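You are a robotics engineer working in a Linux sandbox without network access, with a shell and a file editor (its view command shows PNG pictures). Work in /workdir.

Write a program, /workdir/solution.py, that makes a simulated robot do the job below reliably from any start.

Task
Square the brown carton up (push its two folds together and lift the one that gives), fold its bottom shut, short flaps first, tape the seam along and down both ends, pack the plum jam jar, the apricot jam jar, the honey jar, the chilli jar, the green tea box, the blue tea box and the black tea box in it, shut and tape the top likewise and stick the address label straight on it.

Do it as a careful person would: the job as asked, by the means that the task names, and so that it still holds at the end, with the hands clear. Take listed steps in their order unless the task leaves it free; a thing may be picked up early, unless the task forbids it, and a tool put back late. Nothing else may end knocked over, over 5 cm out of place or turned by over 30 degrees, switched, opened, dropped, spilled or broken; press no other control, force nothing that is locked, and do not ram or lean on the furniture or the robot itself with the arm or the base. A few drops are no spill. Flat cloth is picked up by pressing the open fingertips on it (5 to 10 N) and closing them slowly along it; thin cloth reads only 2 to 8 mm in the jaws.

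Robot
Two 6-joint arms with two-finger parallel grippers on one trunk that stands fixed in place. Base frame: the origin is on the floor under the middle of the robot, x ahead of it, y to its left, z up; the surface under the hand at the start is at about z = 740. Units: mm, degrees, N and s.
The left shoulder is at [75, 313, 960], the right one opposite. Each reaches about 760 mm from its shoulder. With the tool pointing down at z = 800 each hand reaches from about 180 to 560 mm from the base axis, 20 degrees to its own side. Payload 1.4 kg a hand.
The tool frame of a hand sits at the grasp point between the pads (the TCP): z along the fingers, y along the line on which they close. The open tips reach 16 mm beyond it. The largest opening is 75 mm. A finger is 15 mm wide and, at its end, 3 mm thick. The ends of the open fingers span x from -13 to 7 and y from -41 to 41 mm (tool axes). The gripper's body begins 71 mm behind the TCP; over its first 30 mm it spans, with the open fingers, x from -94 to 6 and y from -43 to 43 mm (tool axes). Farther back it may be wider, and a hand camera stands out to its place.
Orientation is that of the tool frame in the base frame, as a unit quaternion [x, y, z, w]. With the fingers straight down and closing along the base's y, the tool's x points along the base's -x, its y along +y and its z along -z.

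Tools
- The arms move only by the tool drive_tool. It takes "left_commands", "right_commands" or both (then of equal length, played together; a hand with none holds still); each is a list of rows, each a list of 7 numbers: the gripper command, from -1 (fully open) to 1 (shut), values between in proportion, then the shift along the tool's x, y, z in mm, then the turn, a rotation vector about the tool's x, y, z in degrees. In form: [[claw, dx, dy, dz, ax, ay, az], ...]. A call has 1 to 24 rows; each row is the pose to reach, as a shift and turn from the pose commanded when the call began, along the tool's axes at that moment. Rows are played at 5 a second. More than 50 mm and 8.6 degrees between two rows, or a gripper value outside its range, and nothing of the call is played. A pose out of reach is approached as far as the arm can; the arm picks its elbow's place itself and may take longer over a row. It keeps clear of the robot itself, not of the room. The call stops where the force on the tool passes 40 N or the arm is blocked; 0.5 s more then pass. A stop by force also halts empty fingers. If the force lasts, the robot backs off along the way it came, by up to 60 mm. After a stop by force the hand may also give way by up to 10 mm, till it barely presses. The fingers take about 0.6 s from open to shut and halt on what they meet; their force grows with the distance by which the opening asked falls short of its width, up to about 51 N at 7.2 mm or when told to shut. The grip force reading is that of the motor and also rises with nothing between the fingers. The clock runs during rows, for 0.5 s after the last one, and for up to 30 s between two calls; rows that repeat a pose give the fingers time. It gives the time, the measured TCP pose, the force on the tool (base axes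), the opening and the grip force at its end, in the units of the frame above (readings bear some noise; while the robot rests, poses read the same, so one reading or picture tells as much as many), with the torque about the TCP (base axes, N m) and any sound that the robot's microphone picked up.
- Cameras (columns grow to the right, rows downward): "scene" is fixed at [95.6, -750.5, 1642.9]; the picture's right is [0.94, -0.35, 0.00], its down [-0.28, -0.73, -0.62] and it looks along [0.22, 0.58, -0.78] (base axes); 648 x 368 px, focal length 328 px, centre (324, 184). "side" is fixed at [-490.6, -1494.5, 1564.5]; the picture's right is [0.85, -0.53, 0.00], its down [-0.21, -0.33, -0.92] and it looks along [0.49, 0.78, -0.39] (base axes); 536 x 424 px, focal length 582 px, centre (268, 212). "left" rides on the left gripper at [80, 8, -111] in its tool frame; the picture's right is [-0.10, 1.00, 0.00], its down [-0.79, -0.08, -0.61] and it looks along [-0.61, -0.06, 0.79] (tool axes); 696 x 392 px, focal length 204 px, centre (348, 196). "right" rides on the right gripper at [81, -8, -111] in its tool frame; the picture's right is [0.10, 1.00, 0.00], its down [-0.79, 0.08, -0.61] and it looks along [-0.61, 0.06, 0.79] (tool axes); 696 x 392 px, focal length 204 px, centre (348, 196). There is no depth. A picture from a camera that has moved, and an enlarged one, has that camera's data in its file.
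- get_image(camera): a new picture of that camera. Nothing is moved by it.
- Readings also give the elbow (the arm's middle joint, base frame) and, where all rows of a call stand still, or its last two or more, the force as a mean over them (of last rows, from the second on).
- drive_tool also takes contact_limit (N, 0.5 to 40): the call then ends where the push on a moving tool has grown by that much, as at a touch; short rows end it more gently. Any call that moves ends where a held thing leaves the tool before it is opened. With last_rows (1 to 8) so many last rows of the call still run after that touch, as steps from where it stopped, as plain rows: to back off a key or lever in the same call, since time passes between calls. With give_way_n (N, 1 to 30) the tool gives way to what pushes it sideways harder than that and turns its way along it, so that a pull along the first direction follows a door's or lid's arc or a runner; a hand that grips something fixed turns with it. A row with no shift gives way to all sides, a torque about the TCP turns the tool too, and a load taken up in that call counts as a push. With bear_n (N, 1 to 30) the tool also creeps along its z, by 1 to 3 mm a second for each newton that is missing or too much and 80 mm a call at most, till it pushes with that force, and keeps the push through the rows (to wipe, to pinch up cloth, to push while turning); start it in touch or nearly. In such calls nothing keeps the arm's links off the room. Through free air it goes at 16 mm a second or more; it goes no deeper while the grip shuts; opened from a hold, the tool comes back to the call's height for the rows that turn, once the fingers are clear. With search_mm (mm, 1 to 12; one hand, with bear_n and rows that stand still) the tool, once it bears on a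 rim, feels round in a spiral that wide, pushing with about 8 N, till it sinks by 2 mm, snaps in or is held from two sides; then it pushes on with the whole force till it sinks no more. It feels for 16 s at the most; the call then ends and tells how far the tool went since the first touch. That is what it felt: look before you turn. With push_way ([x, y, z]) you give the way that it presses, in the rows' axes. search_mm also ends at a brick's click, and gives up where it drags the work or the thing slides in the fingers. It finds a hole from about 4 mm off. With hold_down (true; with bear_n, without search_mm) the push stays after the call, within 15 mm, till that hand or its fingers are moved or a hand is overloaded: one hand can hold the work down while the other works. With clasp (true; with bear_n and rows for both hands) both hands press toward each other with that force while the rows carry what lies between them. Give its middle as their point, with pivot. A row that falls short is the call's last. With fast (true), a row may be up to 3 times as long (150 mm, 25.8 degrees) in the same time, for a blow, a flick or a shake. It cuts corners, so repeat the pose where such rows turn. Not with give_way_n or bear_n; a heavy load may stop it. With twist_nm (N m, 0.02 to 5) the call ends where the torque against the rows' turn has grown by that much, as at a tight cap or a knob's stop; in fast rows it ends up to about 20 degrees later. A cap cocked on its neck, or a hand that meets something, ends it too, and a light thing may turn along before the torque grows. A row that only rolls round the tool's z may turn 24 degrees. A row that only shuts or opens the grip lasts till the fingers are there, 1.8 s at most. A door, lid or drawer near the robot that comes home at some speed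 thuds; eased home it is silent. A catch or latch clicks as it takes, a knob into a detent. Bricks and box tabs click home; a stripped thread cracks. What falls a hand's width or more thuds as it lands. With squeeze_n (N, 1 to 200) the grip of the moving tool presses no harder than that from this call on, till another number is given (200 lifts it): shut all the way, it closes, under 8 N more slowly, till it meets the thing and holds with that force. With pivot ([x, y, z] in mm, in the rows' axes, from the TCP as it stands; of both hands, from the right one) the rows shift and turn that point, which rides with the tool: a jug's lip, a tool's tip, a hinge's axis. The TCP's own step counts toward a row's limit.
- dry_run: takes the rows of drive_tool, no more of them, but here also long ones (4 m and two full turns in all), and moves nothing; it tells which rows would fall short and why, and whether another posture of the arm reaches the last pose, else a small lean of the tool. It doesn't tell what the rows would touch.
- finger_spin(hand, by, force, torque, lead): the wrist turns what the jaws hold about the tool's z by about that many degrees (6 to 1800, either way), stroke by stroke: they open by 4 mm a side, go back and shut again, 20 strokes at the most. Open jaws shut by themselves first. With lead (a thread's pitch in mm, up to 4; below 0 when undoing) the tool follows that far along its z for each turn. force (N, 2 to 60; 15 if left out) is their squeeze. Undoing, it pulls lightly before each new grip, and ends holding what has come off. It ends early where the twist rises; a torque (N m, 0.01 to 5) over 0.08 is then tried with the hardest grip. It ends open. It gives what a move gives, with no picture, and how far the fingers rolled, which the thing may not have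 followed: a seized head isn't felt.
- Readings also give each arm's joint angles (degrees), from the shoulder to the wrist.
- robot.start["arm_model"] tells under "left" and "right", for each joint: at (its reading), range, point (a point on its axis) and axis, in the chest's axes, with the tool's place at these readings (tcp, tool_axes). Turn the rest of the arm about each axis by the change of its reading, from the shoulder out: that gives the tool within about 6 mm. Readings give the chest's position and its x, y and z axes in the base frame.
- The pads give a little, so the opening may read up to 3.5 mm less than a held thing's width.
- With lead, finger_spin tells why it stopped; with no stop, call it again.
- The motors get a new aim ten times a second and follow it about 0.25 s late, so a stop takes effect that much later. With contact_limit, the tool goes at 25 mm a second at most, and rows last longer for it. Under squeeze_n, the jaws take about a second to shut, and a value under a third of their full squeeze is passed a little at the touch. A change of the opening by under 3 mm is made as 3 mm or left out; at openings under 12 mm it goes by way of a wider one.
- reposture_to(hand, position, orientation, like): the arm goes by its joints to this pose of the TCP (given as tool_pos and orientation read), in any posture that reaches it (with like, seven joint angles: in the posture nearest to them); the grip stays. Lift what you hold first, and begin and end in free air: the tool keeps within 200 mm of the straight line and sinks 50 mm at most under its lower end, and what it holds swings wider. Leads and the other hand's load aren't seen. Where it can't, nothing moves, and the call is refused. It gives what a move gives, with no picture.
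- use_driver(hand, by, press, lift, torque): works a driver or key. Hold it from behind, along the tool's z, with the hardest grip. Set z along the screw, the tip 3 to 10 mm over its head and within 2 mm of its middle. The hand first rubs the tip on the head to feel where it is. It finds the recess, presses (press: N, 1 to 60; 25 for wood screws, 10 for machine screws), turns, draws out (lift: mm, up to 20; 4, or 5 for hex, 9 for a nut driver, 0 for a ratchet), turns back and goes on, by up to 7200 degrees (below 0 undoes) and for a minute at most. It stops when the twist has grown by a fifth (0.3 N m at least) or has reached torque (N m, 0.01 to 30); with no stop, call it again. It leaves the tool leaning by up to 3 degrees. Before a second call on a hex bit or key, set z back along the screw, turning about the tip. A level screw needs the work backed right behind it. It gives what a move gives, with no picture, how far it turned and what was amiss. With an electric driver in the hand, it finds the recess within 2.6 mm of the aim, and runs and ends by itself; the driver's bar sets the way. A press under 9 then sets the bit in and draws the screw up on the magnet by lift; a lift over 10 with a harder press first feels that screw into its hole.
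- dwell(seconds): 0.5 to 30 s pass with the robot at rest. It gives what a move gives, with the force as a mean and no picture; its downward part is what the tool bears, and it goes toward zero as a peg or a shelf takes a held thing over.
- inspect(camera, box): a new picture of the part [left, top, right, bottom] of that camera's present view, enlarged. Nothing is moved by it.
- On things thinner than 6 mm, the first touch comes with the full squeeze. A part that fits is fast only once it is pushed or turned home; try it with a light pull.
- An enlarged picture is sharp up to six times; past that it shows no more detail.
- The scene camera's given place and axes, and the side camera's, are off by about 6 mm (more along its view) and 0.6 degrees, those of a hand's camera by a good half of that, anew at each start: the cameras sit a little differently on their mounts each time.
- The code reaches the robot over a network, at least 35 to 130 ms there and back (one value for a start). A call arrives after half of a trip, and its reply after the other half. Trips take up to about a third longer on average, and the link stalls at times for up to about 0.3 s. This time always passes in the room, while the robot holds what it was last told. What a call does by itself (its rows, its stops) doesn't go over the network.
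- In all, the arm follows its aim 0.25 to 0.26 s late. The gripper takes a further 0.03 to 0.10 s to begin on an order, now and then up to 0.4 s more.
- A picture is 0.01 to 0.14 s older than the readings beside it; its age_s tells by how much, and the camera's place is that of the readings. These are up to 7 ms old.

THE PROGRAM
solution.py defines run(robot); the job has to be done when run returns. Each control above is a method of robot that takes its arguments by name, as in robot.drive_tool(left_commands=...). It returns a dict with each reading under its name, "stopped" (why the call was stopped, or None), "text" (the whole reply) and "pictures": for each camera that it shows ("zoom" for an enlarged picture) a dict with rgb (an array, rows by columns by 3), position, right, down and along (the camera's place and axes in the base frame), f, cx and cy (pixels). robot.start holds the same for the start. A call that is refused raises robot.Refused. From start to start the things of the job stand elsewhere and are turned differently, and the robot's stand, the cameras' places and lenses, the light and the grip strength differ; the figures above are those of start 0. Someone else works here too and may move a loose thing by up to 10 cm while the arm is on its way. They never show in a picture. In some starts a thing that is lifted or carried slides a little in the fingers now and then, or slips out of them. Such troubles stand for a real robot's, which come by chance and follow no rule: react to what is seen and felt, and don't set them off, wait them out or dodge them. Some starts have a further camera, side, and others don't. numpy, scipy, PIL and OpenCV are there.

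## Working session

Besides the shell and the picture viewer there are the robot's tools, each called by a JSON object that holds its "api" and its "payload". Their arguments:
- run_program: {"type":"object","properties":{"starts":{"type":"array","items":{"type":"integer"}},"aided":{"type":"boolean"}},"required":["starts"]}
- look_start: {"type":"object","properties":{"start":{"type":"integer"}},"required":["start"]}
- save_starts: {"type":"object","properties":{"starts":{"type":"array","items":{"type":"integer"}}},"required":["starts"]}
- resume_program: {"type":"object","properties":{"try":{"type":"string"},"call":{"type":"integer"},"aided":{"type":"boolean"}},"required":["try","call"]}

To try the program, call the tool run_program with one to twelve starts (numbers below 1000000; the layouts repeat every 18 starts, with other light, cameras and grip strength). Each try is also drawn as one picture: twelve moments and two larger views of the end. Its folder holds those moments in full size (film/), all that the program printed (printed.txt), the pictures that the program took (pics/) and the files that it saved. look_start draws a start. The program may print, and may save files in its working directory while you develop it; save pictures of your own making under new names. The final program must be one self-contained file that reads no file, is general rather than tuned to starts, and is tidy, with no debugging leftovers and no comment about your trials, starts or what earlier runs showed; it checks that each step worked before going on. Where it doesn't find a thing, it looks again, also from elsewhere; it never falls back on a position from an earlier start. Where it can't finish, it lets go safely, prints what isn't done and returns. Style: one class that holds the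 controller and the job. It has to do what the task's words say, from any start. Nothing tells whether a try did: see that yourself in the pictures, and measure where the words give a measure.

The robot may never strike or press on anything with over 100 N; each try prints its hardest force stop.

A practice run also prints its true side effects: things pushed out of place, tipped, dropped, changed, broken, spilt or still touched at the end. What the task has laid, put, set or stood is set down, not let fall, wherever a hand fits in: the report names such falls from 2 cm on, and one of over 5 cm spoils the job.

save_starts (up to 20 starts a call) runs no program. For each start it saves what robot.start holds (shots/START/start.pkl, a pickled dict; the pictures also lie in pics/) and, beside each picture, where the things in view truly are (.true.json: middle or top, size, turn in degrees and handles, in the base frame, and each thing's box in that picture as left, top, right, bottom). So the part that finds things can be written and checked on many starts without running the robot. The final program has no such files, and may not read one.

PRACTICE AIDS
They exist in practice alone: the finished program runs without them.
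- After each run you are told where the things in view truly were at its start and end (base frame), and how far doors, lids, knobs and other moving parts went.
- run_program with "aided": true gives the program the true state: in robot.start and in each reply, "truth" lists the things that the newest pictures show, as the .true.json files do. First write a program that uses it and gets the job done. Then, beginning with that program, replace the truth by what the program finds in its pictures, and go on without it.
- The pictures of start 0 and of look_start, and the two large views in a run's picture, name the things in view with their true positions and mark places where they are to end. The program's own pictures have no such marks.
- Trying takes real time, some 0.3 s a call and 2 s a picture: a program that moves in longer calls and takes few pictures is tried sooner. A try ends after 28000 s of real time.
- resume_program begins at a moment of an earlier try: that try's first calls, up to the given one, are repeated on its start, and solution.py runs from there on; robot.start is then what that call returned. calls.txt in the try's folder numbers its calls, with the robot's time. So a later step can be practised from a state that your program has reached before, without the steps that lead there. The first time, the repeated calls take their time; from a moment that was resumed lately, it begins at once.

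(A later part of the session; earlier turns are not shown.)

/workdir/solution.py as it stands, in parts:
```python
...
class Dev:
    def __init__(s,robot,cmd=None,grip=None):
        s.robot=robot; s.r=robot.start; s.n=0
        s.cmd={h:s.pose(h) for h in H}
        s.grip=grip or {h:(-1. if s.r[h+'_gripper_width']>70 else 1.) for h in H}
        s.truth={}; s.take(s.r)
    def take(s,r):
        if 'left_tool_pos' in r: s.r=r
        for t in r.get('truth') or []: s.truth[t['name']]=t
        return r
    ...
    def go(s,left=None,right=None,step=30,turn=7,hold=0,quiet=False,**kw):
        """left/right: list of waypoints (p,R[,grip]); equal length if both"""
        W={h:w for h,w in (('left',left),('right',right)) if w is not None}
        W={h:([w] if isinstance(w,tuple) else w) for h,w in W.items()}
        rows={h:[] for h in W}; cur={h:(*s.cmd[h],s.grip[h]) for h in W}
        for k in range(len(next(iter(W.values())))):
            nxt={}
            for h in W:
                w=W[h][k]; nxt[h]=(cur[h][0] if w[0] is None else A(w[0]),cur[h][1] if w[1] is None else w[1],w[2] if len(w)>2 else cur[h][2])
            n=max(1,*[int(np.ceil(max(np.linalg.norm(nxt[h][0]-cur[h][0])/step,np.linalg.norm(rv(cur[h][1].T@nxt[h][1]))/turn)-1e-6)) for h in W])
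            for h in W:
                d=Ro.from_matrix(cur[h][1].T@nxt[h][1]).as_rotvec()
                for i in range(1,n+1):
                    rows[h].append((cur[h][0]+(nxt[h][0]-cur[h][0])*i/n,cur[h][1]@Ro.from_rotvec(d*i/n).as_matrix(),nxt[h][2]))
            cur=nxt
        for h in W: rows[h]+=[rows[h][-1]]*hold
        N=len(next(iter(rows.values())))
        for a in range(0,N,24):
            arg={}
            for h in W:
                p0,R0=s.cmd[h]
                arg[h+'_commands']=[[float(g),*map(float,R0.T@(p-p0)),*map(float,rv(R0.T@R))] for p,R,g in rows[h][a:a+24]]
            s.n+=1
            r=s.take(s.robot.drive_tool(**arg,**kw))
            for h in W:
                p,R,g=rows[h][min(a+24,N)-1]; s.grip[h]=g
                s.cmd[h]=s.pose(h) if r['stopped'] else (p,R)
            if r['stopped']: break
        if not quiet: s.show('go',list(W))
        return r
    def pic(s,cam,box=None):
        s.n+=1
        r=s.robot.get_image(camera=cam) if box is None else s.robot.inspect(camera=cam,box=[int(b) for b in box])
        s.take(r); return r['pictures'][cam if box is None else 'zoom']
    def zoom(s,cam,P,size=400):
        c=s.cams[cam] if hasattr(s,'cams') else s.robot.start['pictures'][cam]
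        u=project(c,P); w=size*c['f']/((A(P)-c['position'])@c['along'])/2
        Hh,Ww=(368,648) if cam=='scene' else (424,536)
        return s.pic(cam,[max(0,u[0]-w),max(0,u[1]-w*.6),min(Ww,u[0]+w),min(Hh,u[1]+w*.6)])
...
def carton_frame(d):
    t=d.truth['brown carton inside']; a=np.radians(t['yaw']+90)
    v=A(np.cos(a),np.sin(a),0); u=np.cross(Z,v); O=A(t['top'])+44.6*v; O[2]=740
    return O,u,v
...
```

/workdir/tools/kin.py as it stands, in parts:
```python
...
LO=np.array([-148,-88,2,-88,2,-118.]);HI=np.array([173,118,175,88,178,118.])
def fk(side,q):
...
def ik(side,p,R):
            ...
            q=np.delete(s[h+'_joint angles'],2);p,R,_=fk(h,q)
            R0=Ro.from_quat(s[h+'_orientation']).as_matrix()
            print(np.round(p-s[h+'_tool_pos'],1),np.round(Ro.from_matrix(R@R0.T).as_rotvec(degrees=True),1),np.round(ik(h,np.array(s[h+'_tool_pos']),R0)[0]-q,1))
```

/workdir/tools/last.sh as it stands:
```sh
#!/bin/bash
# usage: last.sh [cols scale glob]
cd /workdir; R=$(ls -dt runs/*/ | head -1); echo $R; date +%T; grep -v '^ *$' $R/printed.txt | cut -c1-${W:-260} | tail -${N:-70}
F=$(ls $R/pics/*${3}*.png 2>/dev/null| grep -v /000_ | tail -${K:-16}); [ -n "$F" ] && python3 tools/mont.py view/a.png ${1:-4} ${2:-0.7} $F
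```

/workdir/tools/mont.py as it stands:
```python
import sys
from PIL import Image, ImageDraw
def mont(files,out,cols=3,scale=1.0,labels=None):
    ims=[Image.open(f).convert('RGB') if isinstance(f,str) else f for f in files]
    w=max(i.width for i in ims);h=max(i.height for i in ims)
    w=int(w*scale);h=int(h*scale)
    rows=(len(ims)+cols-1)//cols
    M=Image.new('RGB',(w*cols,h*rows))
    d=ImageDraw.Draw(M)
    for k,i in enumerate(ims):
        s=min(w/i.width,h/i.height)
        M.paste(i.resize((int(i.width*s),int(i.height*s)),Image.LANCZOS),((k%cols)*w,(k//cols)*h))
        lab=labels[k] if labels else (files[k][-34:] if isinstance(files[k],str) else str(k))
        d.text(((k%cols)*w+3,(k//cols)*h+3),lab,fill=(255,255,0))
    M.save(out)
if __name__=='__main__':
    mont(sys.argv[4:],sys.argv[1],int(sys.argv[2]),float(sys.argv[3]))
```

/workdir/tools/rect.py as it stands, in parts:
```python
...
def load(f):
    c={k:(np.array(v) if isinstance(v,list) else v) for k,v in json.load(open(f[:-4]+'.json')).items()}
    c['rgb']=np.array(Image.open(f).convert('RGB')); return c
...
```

```bash
cd /workdir
cp tools/lib.py tools/lib_old.py
cat > tools/lib.py <<'E'
import numpy as np, cv2, pickle
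from scipy.spatial.transform import Rotation as Ro
from PIL import Image
np.set_printoptions(precision=1,suppress=True,linewidth=200)
A=lambda *a:np.array(a[0] if len(a)==1 else a,float)
def unit(v): v=np.asarray(v,float); return v/np.linalg.norm(v)
def rot(axis,deg): return Ro.from_rotvec(unit(axis)*np.radians(deg)).as_matrix()
X,Y,Z=np.eye(3)
def frame(z,x):
    z=unit(z); x=unit(np.asarray(x,float)-z*(z@x)); return np.column_stack([x,np.cross(z,x),z])
DOWN=frame(-Z,-X)
def rv(R): return Ro.from_matrix(R).as_rotvec(degrees=True)
sin=lambda a:np.sin(np.radians(a)); cos=lambda a:np.cos(np.radians(a))
H=('left','right')
CAL={13:{'left':[-0.38,-0.64,0.05,-3.66,-0.95,-1.49,3.36,0.97,-5.03,-0.47,0.03,-0.03,-15.2,1.78,-0.59],'right':[-0.07,-0.15,0.15,-3.8,1.7,-2.02,3.54,-0.14,0.59,0.24,-0.03,-0.04,-15.66,8.89,3.38]},
 15:{'left':[-0.51,0.06,-0.17,3.73,-0.37,-3.85,1.39,-1.07,-3.78,-0.27,-0.42,0.08,13.87,-3.3,-3.58],'right':[-0.42,-0.61,-0.23,-0.89,-0.62,3.6,2.62,3.58,1.07,-0.19,-0.12,-0.05,-5.2,-1.42,-1.23]}}
FR=A(.27,.95,.97,.95,.9,1.2); SAG=A(0,.45,.6,.5,-.5,0); DROOP=A(0,.1,-.3,0,.85,0)
def grav(q):
    q=np.radians(q); t=q[1]+q[2]+q[3]
    a=264*np.sin(q[1]); b=-60*np.cos(q[1]+q[2])+245*np.sin(q[1]+q[2]); c=np.sin(t)*(74+60*np.sin(q[4]))
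    return np.array([0,(a*3+b*1.8+c*1.2)/1000,(b*1.8+c*1.2)/1000,c*1.2/200,np.cos(t)*np.cos(q[4]),0])
class Dev:
    def __init__(s,robot,cal=15,state=None):
        s.robot=robot; s.r=robot.start; s.n=0; s.cal={h:A(CAL[cal][h]) if cal else np.zeros(15) for h in H}
        s.cmd={h:s.read(h) for h in H}; s.way={h:np.zeros(6) for h in H}; s.trim={h:np.zeros(6) for h in H}
        s.grip={h:(-1. if s.r[h+'_gripper_width']>70 else 1.) for h in H}
        s.aim={h:s.pose(h) for h in H}; s.truth={}; s.cams=dict(robot.start.get('pictures') or {})
        if state: s.__dict__.update(pickle.loads(bytes.fromhex(state)))
        s.take(s.r)
    def mark(s,name):
        open(f'state_{name}.txt','w').write(f'{s.n} '+pickle.dumps({k:getattr(s,k) for k in('cmd','way','trim','grip','aim','n')}|dict(truth=s.truth,cams={k:{a:b for a,b in c.items() if a!='rgb'}|dict(shape=c['rgb'].shape if 'rgb' in c else c['shape']) for k,c in s.cams.items()})).hex())
    def take(s,r):
        if 'left_tool_pos' in r: s.r=r
        for t in r.get('truth') or []: s.truth[t['name']]=t
        return r
    def read(s,h): return A(s.r[h+'_tool_pos']),Ro.from_quat(s.r[h+'_orientation']).as_matrix()
    def q(s,h): return ik(h,*s.read(h))[0]
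    def true(s,h,q): c=s.cal[h]; p,R,_=fk(h,q+c[:6]+SAG*grav(q)); return p+c[12:],R
    def pose(s,h): return s.true(h,s.q(h))
    def solve(s,h,p,R):
        c=s.cal[h]; q,m=ik(h,p-c[12:],R); q=q-c[:6]
        if m<0: print('!! out of reach',h,p,q.round(),round(m))
        return q-SAG*grav(q)
    def show(s,tag='',hs=H):
        for h in hs:
            p,R=s.pose(h);c,C=s.aim[h]
            print(f"[{s.n}] {tag} t={s.r['time']:.0f} {h[0]} p={p} e={p-c} r={rv(R@C.T)} F={A(s.r[h+'_wrist_force'])} w={s.r[h+'_gripper_width']} q={s.q(h).round().astype(int)}",(s.r['stopped'] or '')[:60])
    def send(s,rows,**kw):
        """rows: hand -> list of (commanded joints, grip)"""
        P={h:[(*s.cmd[h],s.grip[h])]+[(*fk(h,q)[:2],g) for q,g in rows[h]] for h in rows}; out={h:[] for h in P}
        for k in range(1,len(P[next(iter(P))])):
            n=max(1,*[int(np.ceil(max(np.linalg.norm(P[h][k][0]-P[h][k-1][0])/49,np.linalg.norm(rv(P[h][k][1].T@P[h][k-1][1]))/8.4))) for h in P])
            for h in P: out[h]+=[(*mix(P[h][k-1],P[h][k],i/n),P[h][k][2]) for i in range(1,n+1)]
        N=len(out[next(iter(P))])
        for a in range(0,N,24):
            arg={}
            for h in P:
                p0,R0=s.cmd[h]; arg[h+'_commands']=[[float(g),*map(float,R0.T@(p-p0)),*map(float,rv(R0.T@R))] for p,R,g in out[h][a:a+24]]
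            s.n+=1; r=s.take(s.robot.drive_tool(**arg,**kw))
            for h in P:
                p,R,g=out[h][min(a+24,N)-1]; s.grip[h]=g; s.cmd[h]=s.read(h) if r['stopped'] else (p,R)
                if r['stopped']: s.aim[h]=s.pose(h)
            if r['stopped']: print('STOP',r['stopped']); break
        return r
    def go(s,left=None,right=None,step=30,turn=6,hold=0,quiet=False,settle=0,**kw):
        W={h:([w] if isinstance(w,tuple) else w) for h,w in (('left',left),('right',right)) if w is not None}
        T={h:[] for h in W}; cur={h:(*s.aim[h],s.grip[h]) for h in W}
        for k in range(len(next(iter(W.values())))):
            nxt={h:(cur[h][0] if W[h][k][0] is None else A(W[h][k][0]),cur[h][1] if W[h][k][1] is None else W[h][k][1],W[h][k][2] if len(W[h][k])>2 else cur[h][2]) for h in W}
            n=max(1,*[int(np.ceil(max(np.linalg.norm(nxt[h][0]-cur[h][0])/step,np.linalg.norm(rv(cur[h][1].T@nxt[h][1]))/turn)-1e-6)) for h in W])
            for h in W: T[h]+=[(*mix(cur[h],nxt[h],i/n),nxt[h][2]) for i in range(1,n+1)]
            cur=nxt
        rows={h:[] for h in W}
        for h in W:
            last=s.solve(h,*s.aim[h])
            for p,R,g in T[h]:
                q=s.solve(h,p,R); dq=q-last; mv=abs(dq)>.08; s.way[h]=np.where(mv,np.sign(dq),s.way[h]); last=np.where(mv,q,last)
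                rows[h].append((q+s.way[h]*FR+DROOP*grav(q)+s.trim[h],g))
            rows[h]+=[rows[h][-1]]*hold; s.aim[h]=cur[h][:2]
        r=s.send(rows,**kw)
        if settle and not r['stopped']: s.settle(*W,n=settle)
        if not quiet: s.show('go',list(W))
        return r
    def settle(s,*hs,n=2,tol=1.5):
        for i in range(n):
            rows={}
            for h in hs:
                p,R=s.pose(h)
                if np.linalg.norm(p-s.aim[h][0])<tol and np.linalg.norm(rv(R.T@s.aim[h][1]))<1: continue
                q=s.solve(h,*s.aim[h]); e=q-s.q(h); mv=abs(e)>A(.12,.15,.15,.25,.25,.5)
                s.way[h]=np.where(mv,np.sign(e),s.way[h]); s.trim[h]=s.trim[h]+e*mv*.8
                rows[h]=[(q+s.way[h]*FR+DROOP*grav(q)+s.trim[h],s.grip[h])]*2
            if not rows: break
            s.send(rows)
    def pic(s,cam,box=None):
        s.n+=1
        r=s.robot.get_image(camera=cam) if box is None else s.robot.inspect(camera=cam,box=[int(b) for b in box])
        s.take(r); return r['pictures'][cam if box is None else 'zoom']
    def zoom(s,cam,P,size=400):
        c=s.cams[cam]; u=project(c,P); w=size*c['f']/((A(P)-c['position'])@c['along'])/2
        Hh,Ww=(368,648) if cam=='scene' else (424,536)
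        return s.pic(cam,[max(0,u[0]-w),max(0,u[1]-w*.7),min(Ww,u[0]+w),min(Hh,u[1]+w*.7)])
    def angles(d):
        t=d.truth.get('brown carton',{})
        print('   ',' '.join(''.join(w[0] for w in n[13:].replace(' flap','').split())+f"={t['now']:.0f}" for n,t in sorted(d.truth.items()) if 'now' in t and 'carton' in n),[t.get(k) for k in('centre','yaw','tilt')])
def mix(a,b,t): return a[0]+(b[0]-a[0])*t, a[1]@Ro.from_rotvec(Ro.from_matrix(a[1].T@b[1]).as_rotvec()*t).as_matrix()
def project(c,P):
    d=np.asarray(P,float)-c['position']; z=d@c['along']
    return np.stack([c['cx']+c['f']*(d@c['right'])/z,c['cy']+c['f']*(d@c['down'])/z],-1)
def carton_frame(d):
    t=d.truth['brown carton inside']; a=np.radians(t['yaw']+90)
    v=A(np.cos(a),np.sin(a),0); u=np.cross(Z,v); O=A(t['top'])+44.6*v; O[2]=740
    return O,u,v
E
cat > tools/mk.sh <<'E'
#!/bin/bash
# mk.sh [run state] <<E : lib + kin + stdin -> solution.py ; with args, STATE= from runs/<run>*/state_<name>.txt
cd /workdir; cat tools/lib.py > solution.py; sed -n '/^LO=/,/^if __name__/p' tools/kin.py | grep -v __name__ >> solution.py
if [ -n "$1" ]; then f=$(ls runs/$1*/state_$2.txt); echo "STATE='$(cut -d' ' -f2 $f)'" >> solution.py; echo "resume $(dirname $f) call $(cut -d' ' -f1 $f)"; fi
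cat >> solution.py
cat >> solution.py <<'X'
def run(robot):
    try: main(robot)
    except Exception:
        import traceback; print(traceback.format_exc())
    print(' '*2500)
X
E
python3 - <<'E'
import json
for t in json.load(open('/workdir/shots/15/pics/000_scene.true.json'))['things']:
    print(t['name'],t.get('centre',t.get('top')),t.get('yaw'))
E
tools/mk.sh <<'E'
def main(robot):
    d=Dev(robot); O,u,v=carton_frame(d); print(O,u,v)
    P=lambda a,b,c:O+a*u+b*v+c*Z
    RL=rot(v,-30)@rot(u,-10)@frame(-Z,-v); RR=rot(v,20)@rot(u,-25)@frame(-Z,-v)
    print(RL[:,2],RR[:,2])
    tip=lambda p,R,g=1:(p-16*R[:,2],R,g)
    d.go(left=tip(P(135,-25,150),RL),right=tip(P(-305,-30,150),RR))
    d.go(left=tip(P(130,-25,15),RL),right=tip(P(-302,-30,15),RR),settle=2)
    d.go(left=tip(P(130,-25,0),RL),right=tip(P(-302,-30,0),RR),step=5)
    d.zoom('side',P(-290,0,50),400); d.pic('left'); d.pic('right')
    d.mark('a')
    d.go(left=tip(P(118,-25,0),RL),right=tip(P(-280,-30,1),RR),step=5)
    for a in(8,20,40,60,80,90,100):
        d.go(right=tip(P(-120-160*cos(a),-30,160*sin(a)),RR),step=8)
        d.zoom('scene',P(-80,0,80),600); d.angles()
    d.mark('b')
    d.go(right=tip(P(-200,-30,200),RR),step=10)
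    d.zoom('scene',P(-80,0,80),600); d.angles()
    d.n+=1;robot.dwell(seconds=5)
    d.zoom('scene',P(-80,0,80),600); d.angles()
E
```

```text
brown carton [463.0, 70.0, 742.0] -90.0
plum jam jar [343.0, 237.0, 771.0] -158.0
brown carton inside [418.0, 70.0, 828.0] -90.0
apricot jam jar [340.0, 377.0, 771.0] 73.0
honey jar [478.0, 342.0, 771.0] -95.0
chilli jar [429.0, 412.0, 771.0] 163.0
green tea box [541.0, 331.0, 774.0] 80.0
blue tea box [631.0, 294.0, 774.0] 121.0
black tea box [644.0, 83.0, 774.0] -38.0
address label [513.0, -455.0, 815.0] -90.0
brown carton back bottom flap [369.0, -100.0, 752.0] None
brown carton front bottom flap [369.0, 70.0, 742.0] None
brown carton right bottom flap [373.0, -135.0, 745.0] None
brown carton left bottom flap [373.0, 105.0, 749.0] None
brown carton back wall [463.0, -100.0, 752.0] None
brown carton right wall [463.0, -135.0, 745.0] None
```

{"api": "run_program", "payload": {"starts": [15], "aided": true}}

```text
start 15: the program ran to its end; ended at 29 s after 27 calls; force stops 0; side effects: none; picture: runs/009_start15/film.png
truly, at the start (base frame, mm): brown carton middle [463.0, 70.0, 742.0], turned -90.0 degrees; plum jam jar middle [343.0, 237.0, 771.0], turned -158.0 degrees; brown carton inside top [418.0, 70.0, 828.0], turned -90.0 degrees; apricot jam jar middle [340.0, 377.0, 771.0], turned 73.0 degrees; honey jar middle [478.0, 342.0, 771.0], turned -95.0 degrees; chilli jar middle [429.0, 412.0, 771.0], turned 163.0 degrees; green tea box middle [541.0, 331.0, 774.0], turned 80.0 degrees; blue tea box middle [631.0, 294.0, 774.0], turned 121.0 degrees; black tea box middle [644.0, 83.0, 774.0], turned -38.0 degrees; address label middle [513.0, -455.0, 815.0], turned -90.0 degrees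; brown carton back bottom flap middle [369.0, -100.0, 752.0], turned to 0.0 degrees (shut 90.0, open 0.0); brown carton front bottom flap middle [369.0, 70.0, 742.0], turned to 0.0 degrees (shut 90.0, open 0.0); brown carton right bottom flap middle [373.0, -135.0, 745.0], turned to -0.0 degrees (shut 90.0, open 0.0); brown carton left bottom flap middle [373.0, 105.0, 749.0], turned to 0.0 degrees (shut 90.0, open 0.0); brown carton back wall middle [463.0, -100.0, 752.0], turned to 178.0 degrees (shut 90.0, open 0.0); brown carton right wall middle [463.0, -135.0, 745.0], turned to 2.0 degrees (shut 90.0, open 0.0)
truly, at the end (base frame, mm): brown carton middle [469.0, 70.0, 742.0], turned -90.0 degrees; plum jam jar middle [343.0, 237.0, 771.0], turned -158.0 degrees; brown carton inside top [425.0, 69.0, 828.0], turned -90.0 degrees; apricot jam jar middle [340.0, 377.0, 771.0], turned 73.0 degrees; honey jar middle [478.0, 342.0, 771.0], turned -95.0 degrees; chilli jar middle [429.0, 412.0, 771.0], turned 163.0 degrees; green tea box middle [541.0, 331.0, 774.0], turned 80.0 degrees; blue tea box middle [631.0, 294.0, 774.0], turned 121.0 degrees; black tea box middle [649.0, 87.0, 774.0], turned -44.0 degrees; address label middle [513.0, -455.0, 815.0], turned -90.0 degrees; brown carton left wall middle [469.0, 113.0, 780.0], turned to 23.8 degrees (shut 90.0, open 0.0); brown carton left bottom flap middle [379.0, 112.0, 780.0], turned to -0.0 degrees (shut 90.0, open 0.0); brown carton front bottom flap middle [375.0, 69.0, 742.0], turned to 0.8 degrees (shut 90.0, open 0.0); brown carton back wall middle [470.0, -86.0, 814.0], turned to 156.2 degrees (shut 90.0, open 0.0); brown carton back bottom flap middle [376.0, -86.0, 814.0], turned to 0.0 degrees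 (shut 90.0, open 0.0); brown carton left top flap middle [559.0, 113.0, 780.0], turned to -0.0 degrees (shut 90.0, open 0.0)
truly, parts that move: brown carton back bottom flap turns from 90 (shut) to 0 (open) degrees: 0 at the start, 0 to 0 on the way, 0 at the end; brown carton front bottom flap turns from 90 (shut) to 0 (open) degrees: 0 at the start, 0 to 0.8 on the way, 0.8 at the end; brown carton right bottom flap turns from 90 (shut) to 0 (open) degrees: -0 at the start, -0 to -0 on the way, -0 at the end; brown carton left bottom flap turns from 90 (shut) to 0 (open) degrees: 0 at the start, 0 to 0 on the way, -0 at the end; brown carton back wall turns from 90 (shut) to 0 (open) degrees: 178 at the start, 88.2 to 178 on the way, 156.2 at the end; brown carton right wall turns from 90 (shut) to 0 (open) degrees: 2 at the start, 2 to 91.8 on the way, 91.8 at the end; brown carton left wall turns from 90 (shut) to 0 (open) degrees: 2 at the start, 2 to 91.8 on the way, 23.8 at the end; brown carton left top flap turns from 90 (shut) to 0 (open) degrees: -0 at the start, -0 to -0 on the way, -0 at the end
```

```bash
cd /workdir; tools/last.sh 4 0.5
```

```text
runs/009_start15/
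08:49:46
[462.6  70.  740. ] [0. 1. 0.] [1. 0. 0.]
[ 0.2 -0.5 -0.9] [ 0.4  0.3 -0.9]
[1] go t=3 l p=[434.8 214.7 902.8] e=[-0.   1.9 -0.8] r=[0.4 0.6 0.5] F=[-2.   0.6 -0.2] w=0.0 q=[ 0 22 98 44 61 10] 
[1] go t=3 r p=[ 420.3 -244.5  903.2] e=[-5.5 -4.6 -0.4] r=[-0.5  0.8 -0.5] F=[-0.2  0.1  0.6] w=0.0 q=[  1  11 114  31  73   5] 
[4] go t=6 l p=[424.4 209.2 763.7] e=[-10.4   1.3  -5. ] r=[ 0.3  1.2 -1.1] F=[ 1.9 -0.2 -0.7] w=0.0 q=[  1  37 112  17  61   9] 
[4] go t=6 r p=[ 419.2 -237.1  764.5] e=[-6.6 -0.2 -4.1] r=[-0.1  1.  -0.6] F=[-1.5  0.1  1.3] w=0.0 q=[  2  29 127  -1  73   7] 
[5] go t=7 l p=[429.8 208.9 752. ] e=[-5.1  1.  -1.6] r=[ 0.3 -0.4 -1.2] F=[-0.5  0.6  1.2] w=0.0 q=[  1  39 112  13  61   9] 
[5] go t=7 r p=[ 421.3 -237.4  755.2] e=[-4.6 -0.5  1.6] r=[-0.1  0.8 -0.6] F=[-2.4 -1.9 10.1] w=0.0 q=[  2  31 127  -3  73   7] 
[9] go t=9 l p=[428.  197.4 751.8] e=[-6.8  1.5 -1.8] r=[ 0.4  0.6 -0. ] F=[ 0.9  0.9 -1. ] w=0.0 q=[  3  39 113  12  61  12] 
[9] go t=9 r p=[ 421.5 -234.8  755.8] e=[ -4.3 -19.9   1.2] r=[-3.3  1.  -2.3] F=[-4.9 -7.2 10.3] w=0.0 q=[  4  31 127  -2  78   9] 
[10] go t=10 r p=[ 426.  -223.4  768.6] e=[  0.2 -10.   -7.3] r=[-2.7  0.7 -1.7] F=[-0.8 -1.3 -2.1] w=0.0 q=[  5  29 125   0  78  10] 
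    bb=0 bw=178 fb=0 lb=0 lw=2 rb=-0 rw=2 [[464.0, 71.0, 744.0], -90.0, 1]
[12] go t=12 r p=[ 428.7 -220.3  800. ] e=[  2.8 -15.   -8.3] r=[-3.1  0.5 -2.1] F=[ 0.  -3.3 -2.4] w=0.0 q=[  6  24 123   7  79  11] 
    bb=0 bw=178 fb=0 lb=0 lw=2 rb=-0 rw=2 [[464.0, 72.0, 754.0], -89.0, 6]
[14] go t=14 r p=[ 434.6 -209.7  847.3] e=[  8.7 -32.2  -9.2] r=[-6.4 -0.4 -3.8] F=[ 0.3 -6.8 -0.5] w=0.0 q=[  9  18 118  17  84  14] 
    bb=0 bw=178 fb=0 lb=0 lw=2 rb=-0 rw=2 [[466.0, 75.0, 767.0], -88.0, 12]
[16] go t=16 r p=[ 444.3 -190.7  887.7] e=[ 18.4 -55.7  -4.5] r=[-11.   -2.6  -6.4] F=[  0.8 -13.2   2.5] w=0.0 q=[ 15  15 111  25  92  18] 
    bb=0 bw=178 fb=0 lb=0 lw=2 rb=-0 rw=2 [[470.0, 83.0, 779.0], -87.0, 18]
[18] go t=18 r p=[ 455.9 -170.7  913.2] e=[ 30.1 -88.    2. ] r=[-16.2  -5.1 -10.2] F=[ -2.  -19.8   6. ] w=0.0 q=[ 20  17 104  31 102  23] 
    bb=0 bw=178 fb=0 lb=0 lw=2 rb=-0 rw=2 [[475.0, 93.0, 787.0], -85.0, 22]
[20] go t=19 r p=[ 454.  -131.8  914.1] e=[ 28.2 -76.9   0.5] r=[-15.4  -4.7  -9.3] F=[-0.9 -6.7  2.2] w=0.0 q=[ 25  19 100  33 103  27] 
    bb=-0 bw=121 fb=0 lb=0 lw=59 rb=-0 rw=59 [[476.0, 91.0, 745.0], -86.0, 2]
[22] go t=20 r p=[425.3 -36.8 906.9] e=[-0.5 -9.6 -4.3] r=[-2.1  0.8 -1.3] F=[-2.6 -2.9  0.5] w=0.0 q=[32 23 97 31 90 34] 
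    bb=0 bw=88 fb=0 lb=0 lw=92 rb=-0 rw=92 [[469.0, 88.0, 743.0], -89.0, 0]
[24] go t=24 r p=[ 425.3 -133.4  946.3] e=[-0.6  1.5 -7.3] r=[-0.4  0.6  0.6] F=[1.8 1.  0.4] w=0.0 q=[ 18  12 102  37  81  21] 
    bb=0 bw=154 fb=1 lb=-0 lt=-0 lw=26 rb=-0 rw=92 [[469.0, 70.0, 742.0], -90.0, 0]
    bb=0 bw=156 fb=1 lb=-0 lt=-0 lw=24 rb=-0 rw=92 [[469.0, 70.0, 742.0], -90.0, 0]
```

View /workdir/view/a.png

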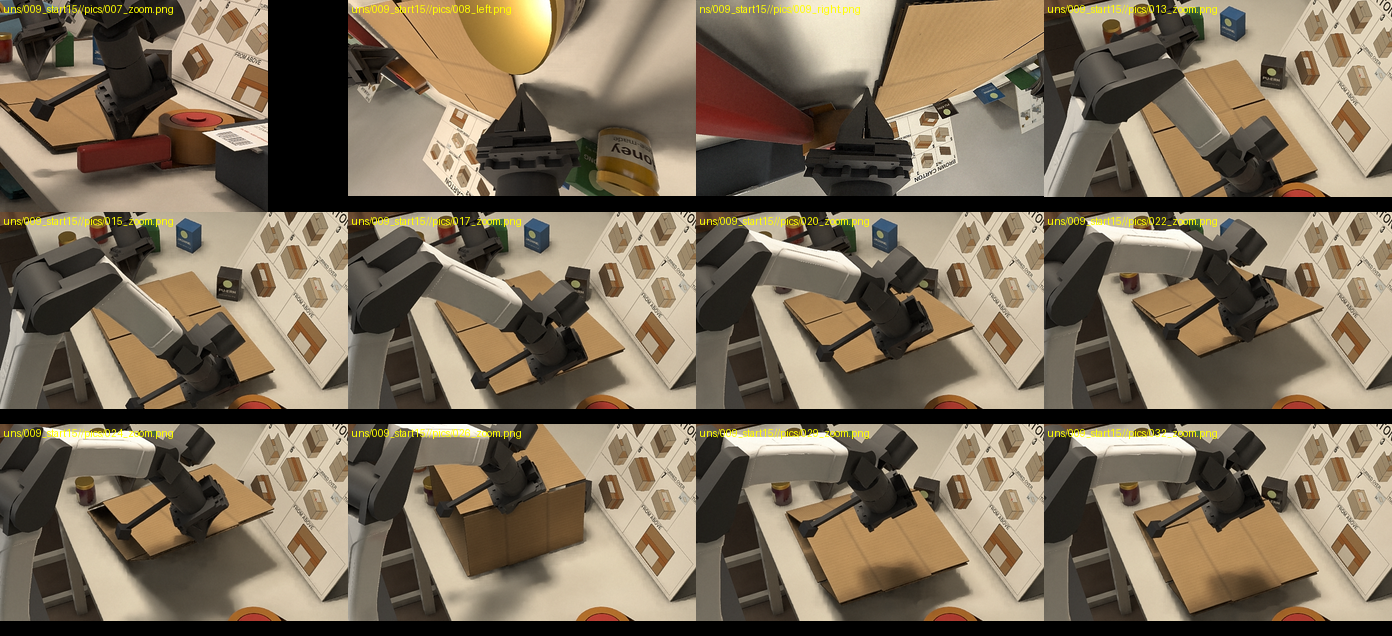

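```bash
cd /workdir
tools/mk.sh 009 b <<'E'
def main(robot):
    d=Dev(robot,state=STATE); O,u,v=A(463,70,740),Y,X
    P=lambda a,b,c:O+a*u+b*v+c*Z
    RL=rot(v,-30)@rot(u,-10)@frame(-Z,-v); RR=rot(v,20)@rot(u,-25)@frame(-Z,-v)
    tip=lambda p,R,g=1:(p-16*R[:,2],R,g)
    def look(): d.zoom('scene',P(-60,0,80),600); d.angles()
    arc=lambda a,u0:tip(P(u0-165*cos(a),-15,165*sin(a)),RR)
    d.n+=1;d.take(robot.dwell(seconds=25)); look(); d.show()
    d.go(right=[arc(a,-105) for a in(80,60,40,20,10)],step=12); look()
    d.go(right=[arc(a,-105) for a in(20,40,60,80,95)],step=12); look()
    RL=rot(v,-60)@frame(-Z,-v)
    d.go(left=[tip(P(0,-15,2),d.aim['left'][1]),tip(P(0,-15,2),RL)],right=[arc(95,-235),arc(95,-235)],step=10); look()
    d.go(right=[arc(a,-235) for a in(110,125)],step=12); look()
    d.mark('c')
    d.go(right=[arc(a,-235) for a in(110,90)],step=12); look()
    d.go(right=[arc(a,-235) for a in(70,)],step=12); look()
    d.go(right=[arc(a,-235) for a in(50,)],step=12); look()
E
```

```text
resume runs/009_start15 call 23
```

{"api": "resume_program", "payload": {"try": "runs/009_start15", "call": 23, "aided": true}}

```text
start 15: the program ran to its end; ended at 68 s after 16 calls; force stops 0; side effects: none; picture: runs/010_start15/film.png
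truly, at the start (base frame, mm): brown carton middle [463.0, 70.0, 742.0], turned -90.0 degrees; plum jam jar middle [343.0, 237.0, 771.0], turned -158.0 degrees; brown carton inside top [418.0, 70.0, 828.0], turned -90.0 degrees; apricot jam jar middle [340.0, 377.0, 771.0], turned 73.0 degrees; honey jar middle [478.0, 342.0, 771.0], turned -95.0 degrees; chilli jar middle [429.0, 412.0, 771.0], turned 163.0 degrees; green tea box middle [541.0, 331.0, 774.0], turned 80.0 degrees; blue tea box middle [631.0, 294.0, 774.0], turned 121.0 degrees; black tea box middle [644.0, 83.0, 774.0], turned -38.0 degrees; address label middle [513.0, -455.0, 815.0], turned -90.0 degrees; brown carton back bottom flap middle [369.0, -100.0, 752.0], turned to 0.0 degrees (shut 90.0, open 0.0); brown carton front bottom flap middle [369.0, 70.0, 742.0], turned to 0.0 degrees (shut 90.0, open 0.0); brown carton right bottom flap middle [373.0, -135.0, 745.0], turned to -0.0 degrees (shut 90.0, open 0.0); brown carton left bottom flap middle [373.0, 105.0, 749.0], turned to 0.0 degrees (shut 90.0, open 0.0); brown carton back wall middle [463.0, -100.0, 752.0], turned to 178.0 degrees (shut 90.0, open 0.0); brown carton right wall middle [463.0, -135.0, 745.0], turned to 2.0 degrees (shut 90.0, open 0.0)
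truly, at the end (base frame, mm): brown carton middle [484.0, -47.0, 742.0], turned -91.0 degrees; plum jam jar middle [343.0, 237.0, 771.0], turned -158.0 degrees; brown carton inside top [439.0, -46.0, 828.0], turned -91.0 degrees; apricot jam jar middle [340.0, 377.0, 771.0], turned 73.0 degrees; honey jar middle [478.0, 342.0, 771.0], turned -95.0 degrees; chilli jar middle [429.0, 412.0, 771.0], turned 163.0 degrees; green tea box middle [541.0, 331.0, 774.0], turned 80.0 degrees; blue tea box middle [631.0, 294.0, 774.0], turned 121.0 degrees; black tea box middle [654.0, 85.0, 774.0], turned -41.0 degrees; address label middle [513.0, -455.0, 815.0], turned -90.0 degrees; brown carton right wall middle [480.0, -215.0, 814.0], turned to 56.8 degrees (shut 90.0, open 0.0); brown carton left wall middle [486.0, 28.0, 816.0], turned to 56.8 degrees (shut 90.0, open 0.0); brown carton left bottom flap middle [396.0, 31.0, 816.0], turned to 0.0 degrees (shut 90.0, open 0.0); brown carton right bottom flap middle [390.0, -212.0, 814.0], turned to -0.0 degrees (shut 90.0, open 0.0); red tape gun middle [477.0, -312.0, 769.0], turned 0.0 degrees; brown carton back wall middle [482.0, -139.0, 888.0], turned to 123.2 degrees (shut 90.0, open 0.0)
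truly, parts that move: brown carton back bottom flap turns from 90 (shut) to 0 (open) degrees: 0 at the start, 0 to 0 on the way, 0 at the end; brown carton front bottom flap turns from 90 (shut) to 0 (open) degrees: 0 at the start, 0 to 0.9 on the way, 0.9 at the end; brown carton right bottom flap turns from 90 (shut) to 0 (open) degrees: -0 at the start, -0 to -0 on the way, -0 at the end; brown carton left bottom flap turns from 90 (shut) to 0 (open) degrees: 0 at the start, 0 to 0 on the way, 0 at the end; brown carton back wall turns from 90 (shut) to 0 (open) degrees: 178 at the start, 53.8 to 178 on the way, 123.2 at the end; brown carton right wall turns from 90 (shut) to 0 (open) degrees: 2 at the start, 2 to 126.2 on the way, 56.8 at the end; brown carton left wall turns from 90 (shut) to 0 (open) degrees: 2 at the start, 2 to 126.2 on the way, 56.8 at the end; brown carton left top flap turns from 90 (shut) to 0 (open) degrees: 0 at the start, 0 to 0 on the way, 0 at the end
```

```bash
cd /workdir; tools/last.sh 4 0.5; head -30 runs/009_start15/calls.txt | cut -c1-100
```

```text
runs/010_start15/
08:54:16
    bb=0 bw=88 fb=0 lb=-0 lw=92 rb=-0 rw=92 [[470.0, 88.0, 743.0], -88.0, 0]
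[25]  t=46 l p=[430.8 214.4 751.7] e=[-4.  18.5 -2. ] r=[3.7 0.4 2. ] F=[0.1 6.8 1.5] w=0.0 q=[  1  38 113  13  65  12] 
[25]  t=46 r p=[427.3 -36.5 906.9] e=[ 1.5 -9.4 -4.3] r=[-2.6  0.4 -1.8] F=[-1.1 -4.1 -0.1] w=0.0 q=[33 23 96 31 91 34] 
[26] go t=51 r p=[ 436.8 -200.8  777.3] e=[-4.4  1.7 -5. ] r=[-0.3  0.5  0.7] F=[0.5 0.7 1.8] w=0.0 q=[  7  30 121   2  76  11] 
    bb=0 bw=88 fb=1 lb=0 lw=36 rb=-0 rw=36 [[476.0, 76.0, 742.0], -87.0, 0]
[28] go t=56 r p=[441.  -42.4 907.2] e=[ -0.2 -16.9 -10.8] r=[-3.8  1.3 -1.7] F=[-3.  -4.5 -0.4] w=0.0 q=[31 26 91 35 91 33] 
    bb=0 bw=86 fb=1 lb=0 lw=94 rb=-0 rw=94 [[479.0, 74.0, 745.0], -87.0, 1]
[30] go t=60 l p=[447.9  89.9 745. ] e=[-0.1  6.1 -5. ] r=[ 2.3 -0.7  0.3] F=[-1.5  1.9 -0.5] w=0.0 q=[10 57 97  7 34 21] 
[30] go t=60 r p=[ 440.1 -159.4  910.8] e=[-1.2 -3.8 -7.2] r=[-1.5  0.7  0.1] F=[ 1.8 -0.4  0.1] w=0.0 q=[ 14  16 106  31  80  17] 
    bb=0 bw=87 fb=1 lb=0 lw=93 rb=-0 rw=93 [[485.0, -44.0, 747.0], -91.0, 2]
[32] go t=63 r p=[441.5 -82.4 885. ] e=[ 0.3 -7.1 -3.7] r=[-1.4  0.6 -1. ] F=[-2.6 -3.8  1.3] w=0.0 q=[ 25  23 103  25  86  28] 
    bb=0 bw=54 fb=1 lb=0 lt=0 lw=126 rb=-0 rw=126 [[484.0, -45.0, 744.0], -91.0, 1]
[34] go t=65 r p=[ 442.1 -169.1  912.2] e=[ 0.9  0.8 -6.4] r=[-1.   0.3  0. ] F=[ 2.3 -0.1  0.5] w=0.0 q=[ 13  16 106  31  79  16] 
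    bb=0 bw=87 fb=1 lb=0 lt=0 lw=93 rb=-0 rw=93 [[484.0, -47.0, 742.0], -92.0, 0]
[36] go t=67 r p=[ 442.3 -225.2  904.1] e=[ 1.   1.2 -4.6] r=[-0.4  0.5  0.1] F=[-0.2  0.3  0.5] w=0.0 q=[  3  15 108  31  74   8] 
    bb=0 bw=108 fb=1 lb=0 lt=0 lw=72 rb=-0 rw=72 [[484.0, -47.0, 742.0], -91.0, 0]
[38] go t=68 r p=[ 441.7 -275.6  876.8] e=[ 0.5  0.4 -3.2] r=[-0.3  0.1  0.3] F=[0.7 0.8 1.5] w=0.0 q=[ -5  18 111  27  70   0] 
    bb=0 bw=123 fb=1 lb=0 lt=0 lw=57 rb=-0 rw=57 [[484.0, -47.0, 742.0], -91.0, 0]
1 2.6 s drive_tool
2 4.1 s drive_tool
3 5.0 s drive_tool
4 6.1 s drive_tool
5 7.2 s drive_tool
6 7.3 s inspect
7 7.3 s get_image
8 7.4 s get_image
9 8.9 s drive_tool
10 10.1 s drive_tool
11 10.1 s inspect
12 11.6 s drive_tool
13 11.7 s inspect
14 13.6 s drive_tool
15 13.7 s inspect
16 15.6 s drive_tool
17 15.7 s inspect
18 17.7 s drive_tool
19 17.8 s inspect
20 19.1 s drive_tool
21 19.1 s inspect
22 20.5 s drive_tool
23 20.6 s inspect
24 23.5 s drive_tool
25 23.5 s inspect
26 29.1 s dwell
27 29.1 s inspect
```

View /workdir/view/a.png

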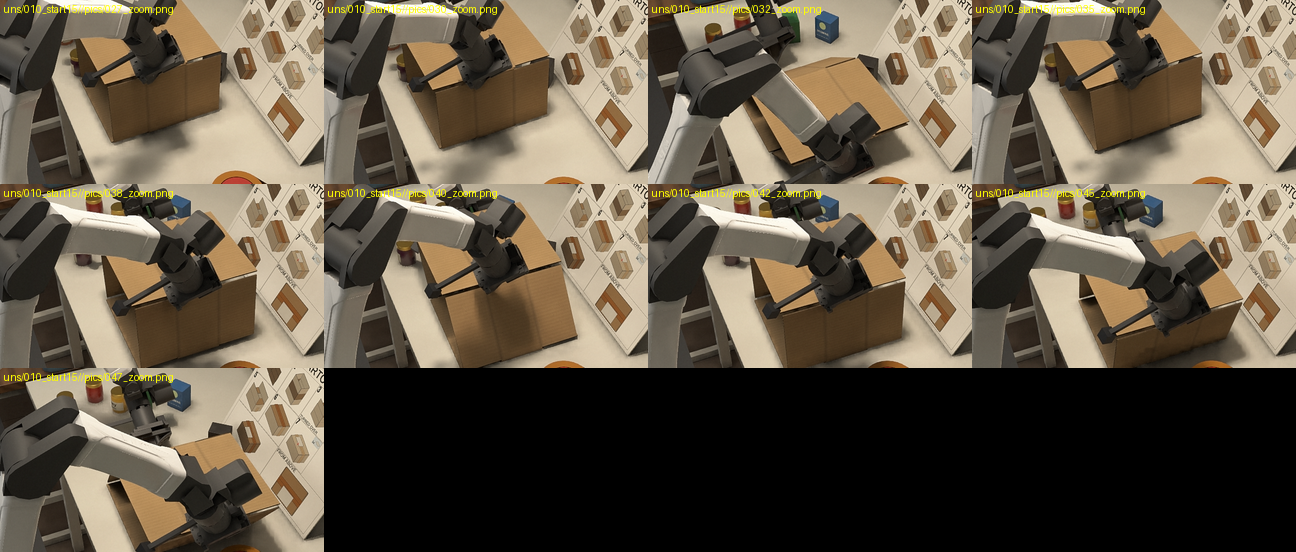

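```bash
cd /workdir; tools/mk.sh 010 c <<'E'
def main(robot):
    d=Dev(robot,state=STATE); O,u,v=A(463,70,740),Y,X
    P=lambda a,b,c:O+a*u+b*v+c*Z
    RR=rot(v,20)@rot(u,-25)@frame(-Z,-v)
    tip=lambda p,R,g=1:(p-16*R[:,2],R,g)
    def look(tag): d.pic('scene'); print(tag,end=''); d.angles()
    def dwell(t): d.n+=1;d.take(robot.dwell(seconds=t))
    arc=lambda a,u0=-235,r=165:tip(P(u0-r*cos(a),-15,r*sin(a)),RR)
    def cyc(top,hold):
        d.go(right=[arc(a) for a in range(40,top+1,5)],step=20,quiet=True); look('top')
        for i in range(hold//30): dwell(30)
        d.go(right=[arc(a) for a in range(top,29,-10)],step=20,quiet=True); look(f'after {top} {hold}')
        dwell(10); look('10s later')
    d.go(right=[arc(a) for a in range(120,29,-10)],step=20,quiet=True); look('released'); dwell(10); look('10s later')
    cyc(125,30); cyc(125,60); cyc(140,0); cyc(140,30)
E
```

```text
resume runs/010_start15 call 33
```

{"api": "resume_program", "payload": {"try": "runs/010_start15", "call": 33, "aided": true}}

```text
start 15: the program ran to its end; ended at 280 s after 32 calls; force stops 0; side effects: none; picture: runs/011_start15/film.png
truly, at the start (base frame, mm): brown carton middle [463.0, 70.0, 742.0], turned -90.0 degrees; plum jam jar middle [343.0, 237.0, 771.0], turned -158.0 degrees; brown carton inside top [418.0, 70.0, 828.0], turned -90.0 degrees; apricot jam jar middle [340.0, 377.0, 771.0], turned 73.0 degrees; honey jar middle [478.0, 342.0, 771.0], turned -95.0 degrees; chilli jar middle [429.0, 412.0, 771.0], turned 163.0 degrees; green tea box middle [541.0, 331.0, 774.0], turned 80.0 degrees; blue tea box middle [631.0, 294.0, 774.0], turned 121.0 degrees; black tea box middle [644.0, 83.0, 774.0], turned -38.0 degrees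; address label middle [513.0, -455.0, 815.0], turned -90.0 degrees; brown carton back bottom flap middle [369.0, -100.0, 752.0], turned to 0.0 degrees (shut 90.0, open 0.0); brown carton front bottom flap middle [369.0, 70.0, 742.0], turned to 0.0 degrees (shut 90.0, open 0.0); brown carton right bottom flap middle [373.0, -135.0, 745.0], turned to -0.0 degrees (shut 90.0, open 0.0); brown carton left bottom flap middle [373.0, 105.0, 749.0], turned to 0.0 degrees (shut 90.0, open 0.0); brown carton back wall middle [463.0, -100.0, 752.0], turned to 178.0 degrees (shut 90.0, open 0.0); brown carton right wall middle [463.0, -135.0, 745.0], turned to 2.0 degrees (shut 90.0, open 0.0)
truly, at the end (base frame, mm): brown carton middle [477.0, -53.0, 742.0], turned -96.0 degrees; plum jam jar middle [343.0, 237.0, 771.0], turned -158.0 degrees; brown carton inside top [433.0, -49.0, 828.0], turned -96.0 degrees; apricot jam jar middle [340.0, 377.0, 771.0], turned 73.0 degrees; honey jar middle [478.0, 342.0, 771.0], turned -95.0 degrees; chilli jar middle [429.0, 412.0, 771.0], turned 163.0 degrees; green tea box middle [541.0, 331.0, 774.0], turned 80.0 degrees; blue tea box middle [631.0, 294.0, 774.0], turned 121.0 degrees; black tea box middle [659.0, 90.0, 774.0], turned -52.0 degrees; address label middle [513.0, -455.0, 815.0], turned -90.0 degrees; red tape gun middle [477.0, -312.0, 769.0], turned 0.0 degrees; brown carton left wall middle [490.0, 74.0, 828.0], turned to 94.1 degrees (shut 90.0, open 0.0); brown carton left bottom flap middle [400.0, 83.0, 828.0], turned to -0.0 degrees (shut 90.0, open 0.0); brown carton right wall middle [466.0, -169.0, 829.0], turned to 94.1 degrees (shut 90.0, open 0.0); brown carton front bottom flap middle [384.0, -44.0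, 742.0], turned to 0.7 degrees (shut 90.0, open 0.0); brown carton left top flap middle [579.0, 65.0, 828.0], turned to 0.0 degrees (shut 90.0, open 0.0)
truly, parts that move: brown carton back bottom flap turns from 90 (shut) to 0 (open) degrees: 0 at the start, 0 to 0.1 on the way, 0.1 at the end; brown carton front bottom flap turns from 90 (shut) to 0 (open) degrees: 0 at the start, 0 to 0.9 on the way, 0.7 at the end; brown carton right bottom flap turns from 90 (shut) to 0 (open) degrees: -0 at the start, -0 to -0 on the way, -0 at the end; brown carton left bottom flap turns from 90 (shut) to 0 (open) degrees: 0 at the start, 0 to 0 on the way, -0 at the end; brown carton back wall turns from 90 (shut) to 0 (open) degrees: 178 at the start, 45 to 178 on the way, 45 at the end; brown carton right wall turns from 90 (shut) to 0 (open) degrees: 2 at the start, 2 to 135 on the way, 94.1 at the end; brown carton left wall turns from 90 (shut) to 0 (open) degrees: 91.8 at the start, 35.8 to 135 on the way, 94.1 at the end; brown carton left top flap turns from 90 (shut) to 0 (open) degrees: 0 at the start, 0 to 0 on the way, 0 at the end
```

```bash
cd /workdir; K=0 tools/last.sh 4 0.5; sed -n 22,36p runs/010_start15/calls.txt | cut -c1-100
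```

```text
runs/011_start15/
09:01:35
released    bb=0 bw=54 fb=1 lb=0 lt=0 lw=56 rb=-0 rw=56 [[484.0, -46.0, 742.0], -91.0, 0]
10s later    bb=0 bw=54 fb=1 lb=0 lt=0 lw=55 rb=-0 rw=55 [[485.0, -47.0, 742.0], -91.0, 0]
top    bb=0 bw=52 fb=1 lb=0 lt=0 lw=128 rb=-0 rw=128 [[481.0, -53.0, 743.0], -93.0, 0]
after 125 30    bb=0 bw=52 fb=1 lb=-0 lt=0 lw=80 rb=-0 rw=80 [[482.0, -52.0, 742.0], -93.0, 0]
10s later    bb=0 bw=52 fb=1 lb=-0 lt=0 lw=80 rb=-0 rw=80 [[482.0, -52.0, 742.0], -93.0, 0]
top    bb=0 bw=50 fb=1 lb=-0 lt=0 lw=130 rb=-0 rw=130 [[480.0, -56.0, 743.0], -94.0, 1]
after 125 60    bb=0 bw=50 fb=1 lb=-0 lt=0 lw=83 rb=-0 rw=83 [[481.0, -54.0, 742.0], -94.0, 0]
10s later    bb=0 bw=50 fb=1 lb=-0 lt=0 lw=83 rb=-0 rw=83 [[481.0, -54.0, 742.0], -94.0, 0]
top    bb=0 bw=45 fb=1 lb=-0 lt=0 lw=135 rb=-0 rw=135 [[485.0, -52.0, 745.0], -93.0, 1]
after 140 0    bb=0 bw=45 fb=1 lb=-0 lt=0 lw=88 rb=-0 rw=88 [[481.0, -54.0, 742.0], -94.0, 0]
10s later    bb=0 bw=45 fb=1 lb=-0 lt=0 lw=88 rb=-0 rw=88 [[481.0, -54.0, 742.0], -94.0, 0]
top    bb=0 bw=45 fb=1 lb=-0 lt=0 lw=135 rb=-0 rw=135 [[485.0, -52.0, 745.0], -94.0, 2]
after 140 30    bb=0 bw=45 fb=1 lb=-0 lt=0 lw=94 rb=-0 rw=94 [[477.0, -53.0, 742.0], -96.0, 0]
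10s later    bb=0 bw=45 fb=1 lb=-0 lt=0 lw=94 rb=-0 rw=94 [[477.0, -53.0, 742.0], -96.0, 0]
22 20.5 s drive_tool
23 20.6 s inspect
24 46.1 s dwell
25 46.1 s inspect
26 51.1 s drive_tool
27 51.1 s inspect
28 56.1 s drive_tool
29 56.1 s inspect
30 60.5 s drive_tool
31 60.5 s inspect
32 62.8 s drive_tool
33 62.8 s inspect
34 65.2 s drive_tool
35 65.2 s inspect
36 66.8 s drive_tool
```

```bash
cd /workdir
ls runs/00[2345]*/pics | grep -v json | tr '\n' ' '; grep -n "zoom\|pic(" runs/005_start9/solution.py | tail -8
```

```text
runs/002_start3/pics: 000_left.png 000_right.png 000_scene.png 000_side.png 001_zoom.png 002_zoom.png 003_zoom.png 004_zoom.png 005_zoom.png 006_zoom.png 007_zoom.png 008_zoom.png  runs/003_start3/pics: 000_left.png 000_right.png 000_scene.png 000_side.png 002_right.png 004_right.png 006_right.png 007_zoom.png 010_right.png 012_right.png 020_scene.png  runs/004_start12/pics: 000_left.png 000_right.png 000_scene.png 000_side.png 001_zoom.png 002_zoom.png 003_zoom.png 004_zoom.png  runs/004_start7/pics: 000_left.png 000_right.png 000_scene.png 000_side.png 001_zoom.png 002_zoom.png 003_zoom.png 004_zoom.png  runs/005_start9/pics: 000_left.png 000_right.png 000_scene.png 000_side.png 002_zoom.png 005_zoom.png 007_zoom.png 010_zoom.png 59:    def pic(s,cam,box=None):
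62:        s.take(r); return r['pictures'][cam if box is None else 'zoom']
63:    def zoom(s,cam,P,size=400):
67:        return s.pic(cam,[max(0,u[0]-w),max(0,u[1]-w*.6),min(Ww,u[0]+w),min(Hh,u[1]+w*.6)])
112:        c=d.zoom('side',P+A(20,0,110),460); out.append((c,d.pose('right')))
```

```bash
cd /workdir; python3 tools/mont.py view/a.png 2 1.0 runs/003_start3/pics/0{02,04,06}_right.png runs/003_start3/pics/007_zoom.png runs/003_start3/pics/0{10,12}_right.png;  python3 tools/mont.py view/b.png 4 0.55 runs/004_start*/pics/00[1-4]_zoom.png
```

```text
(no output)
```

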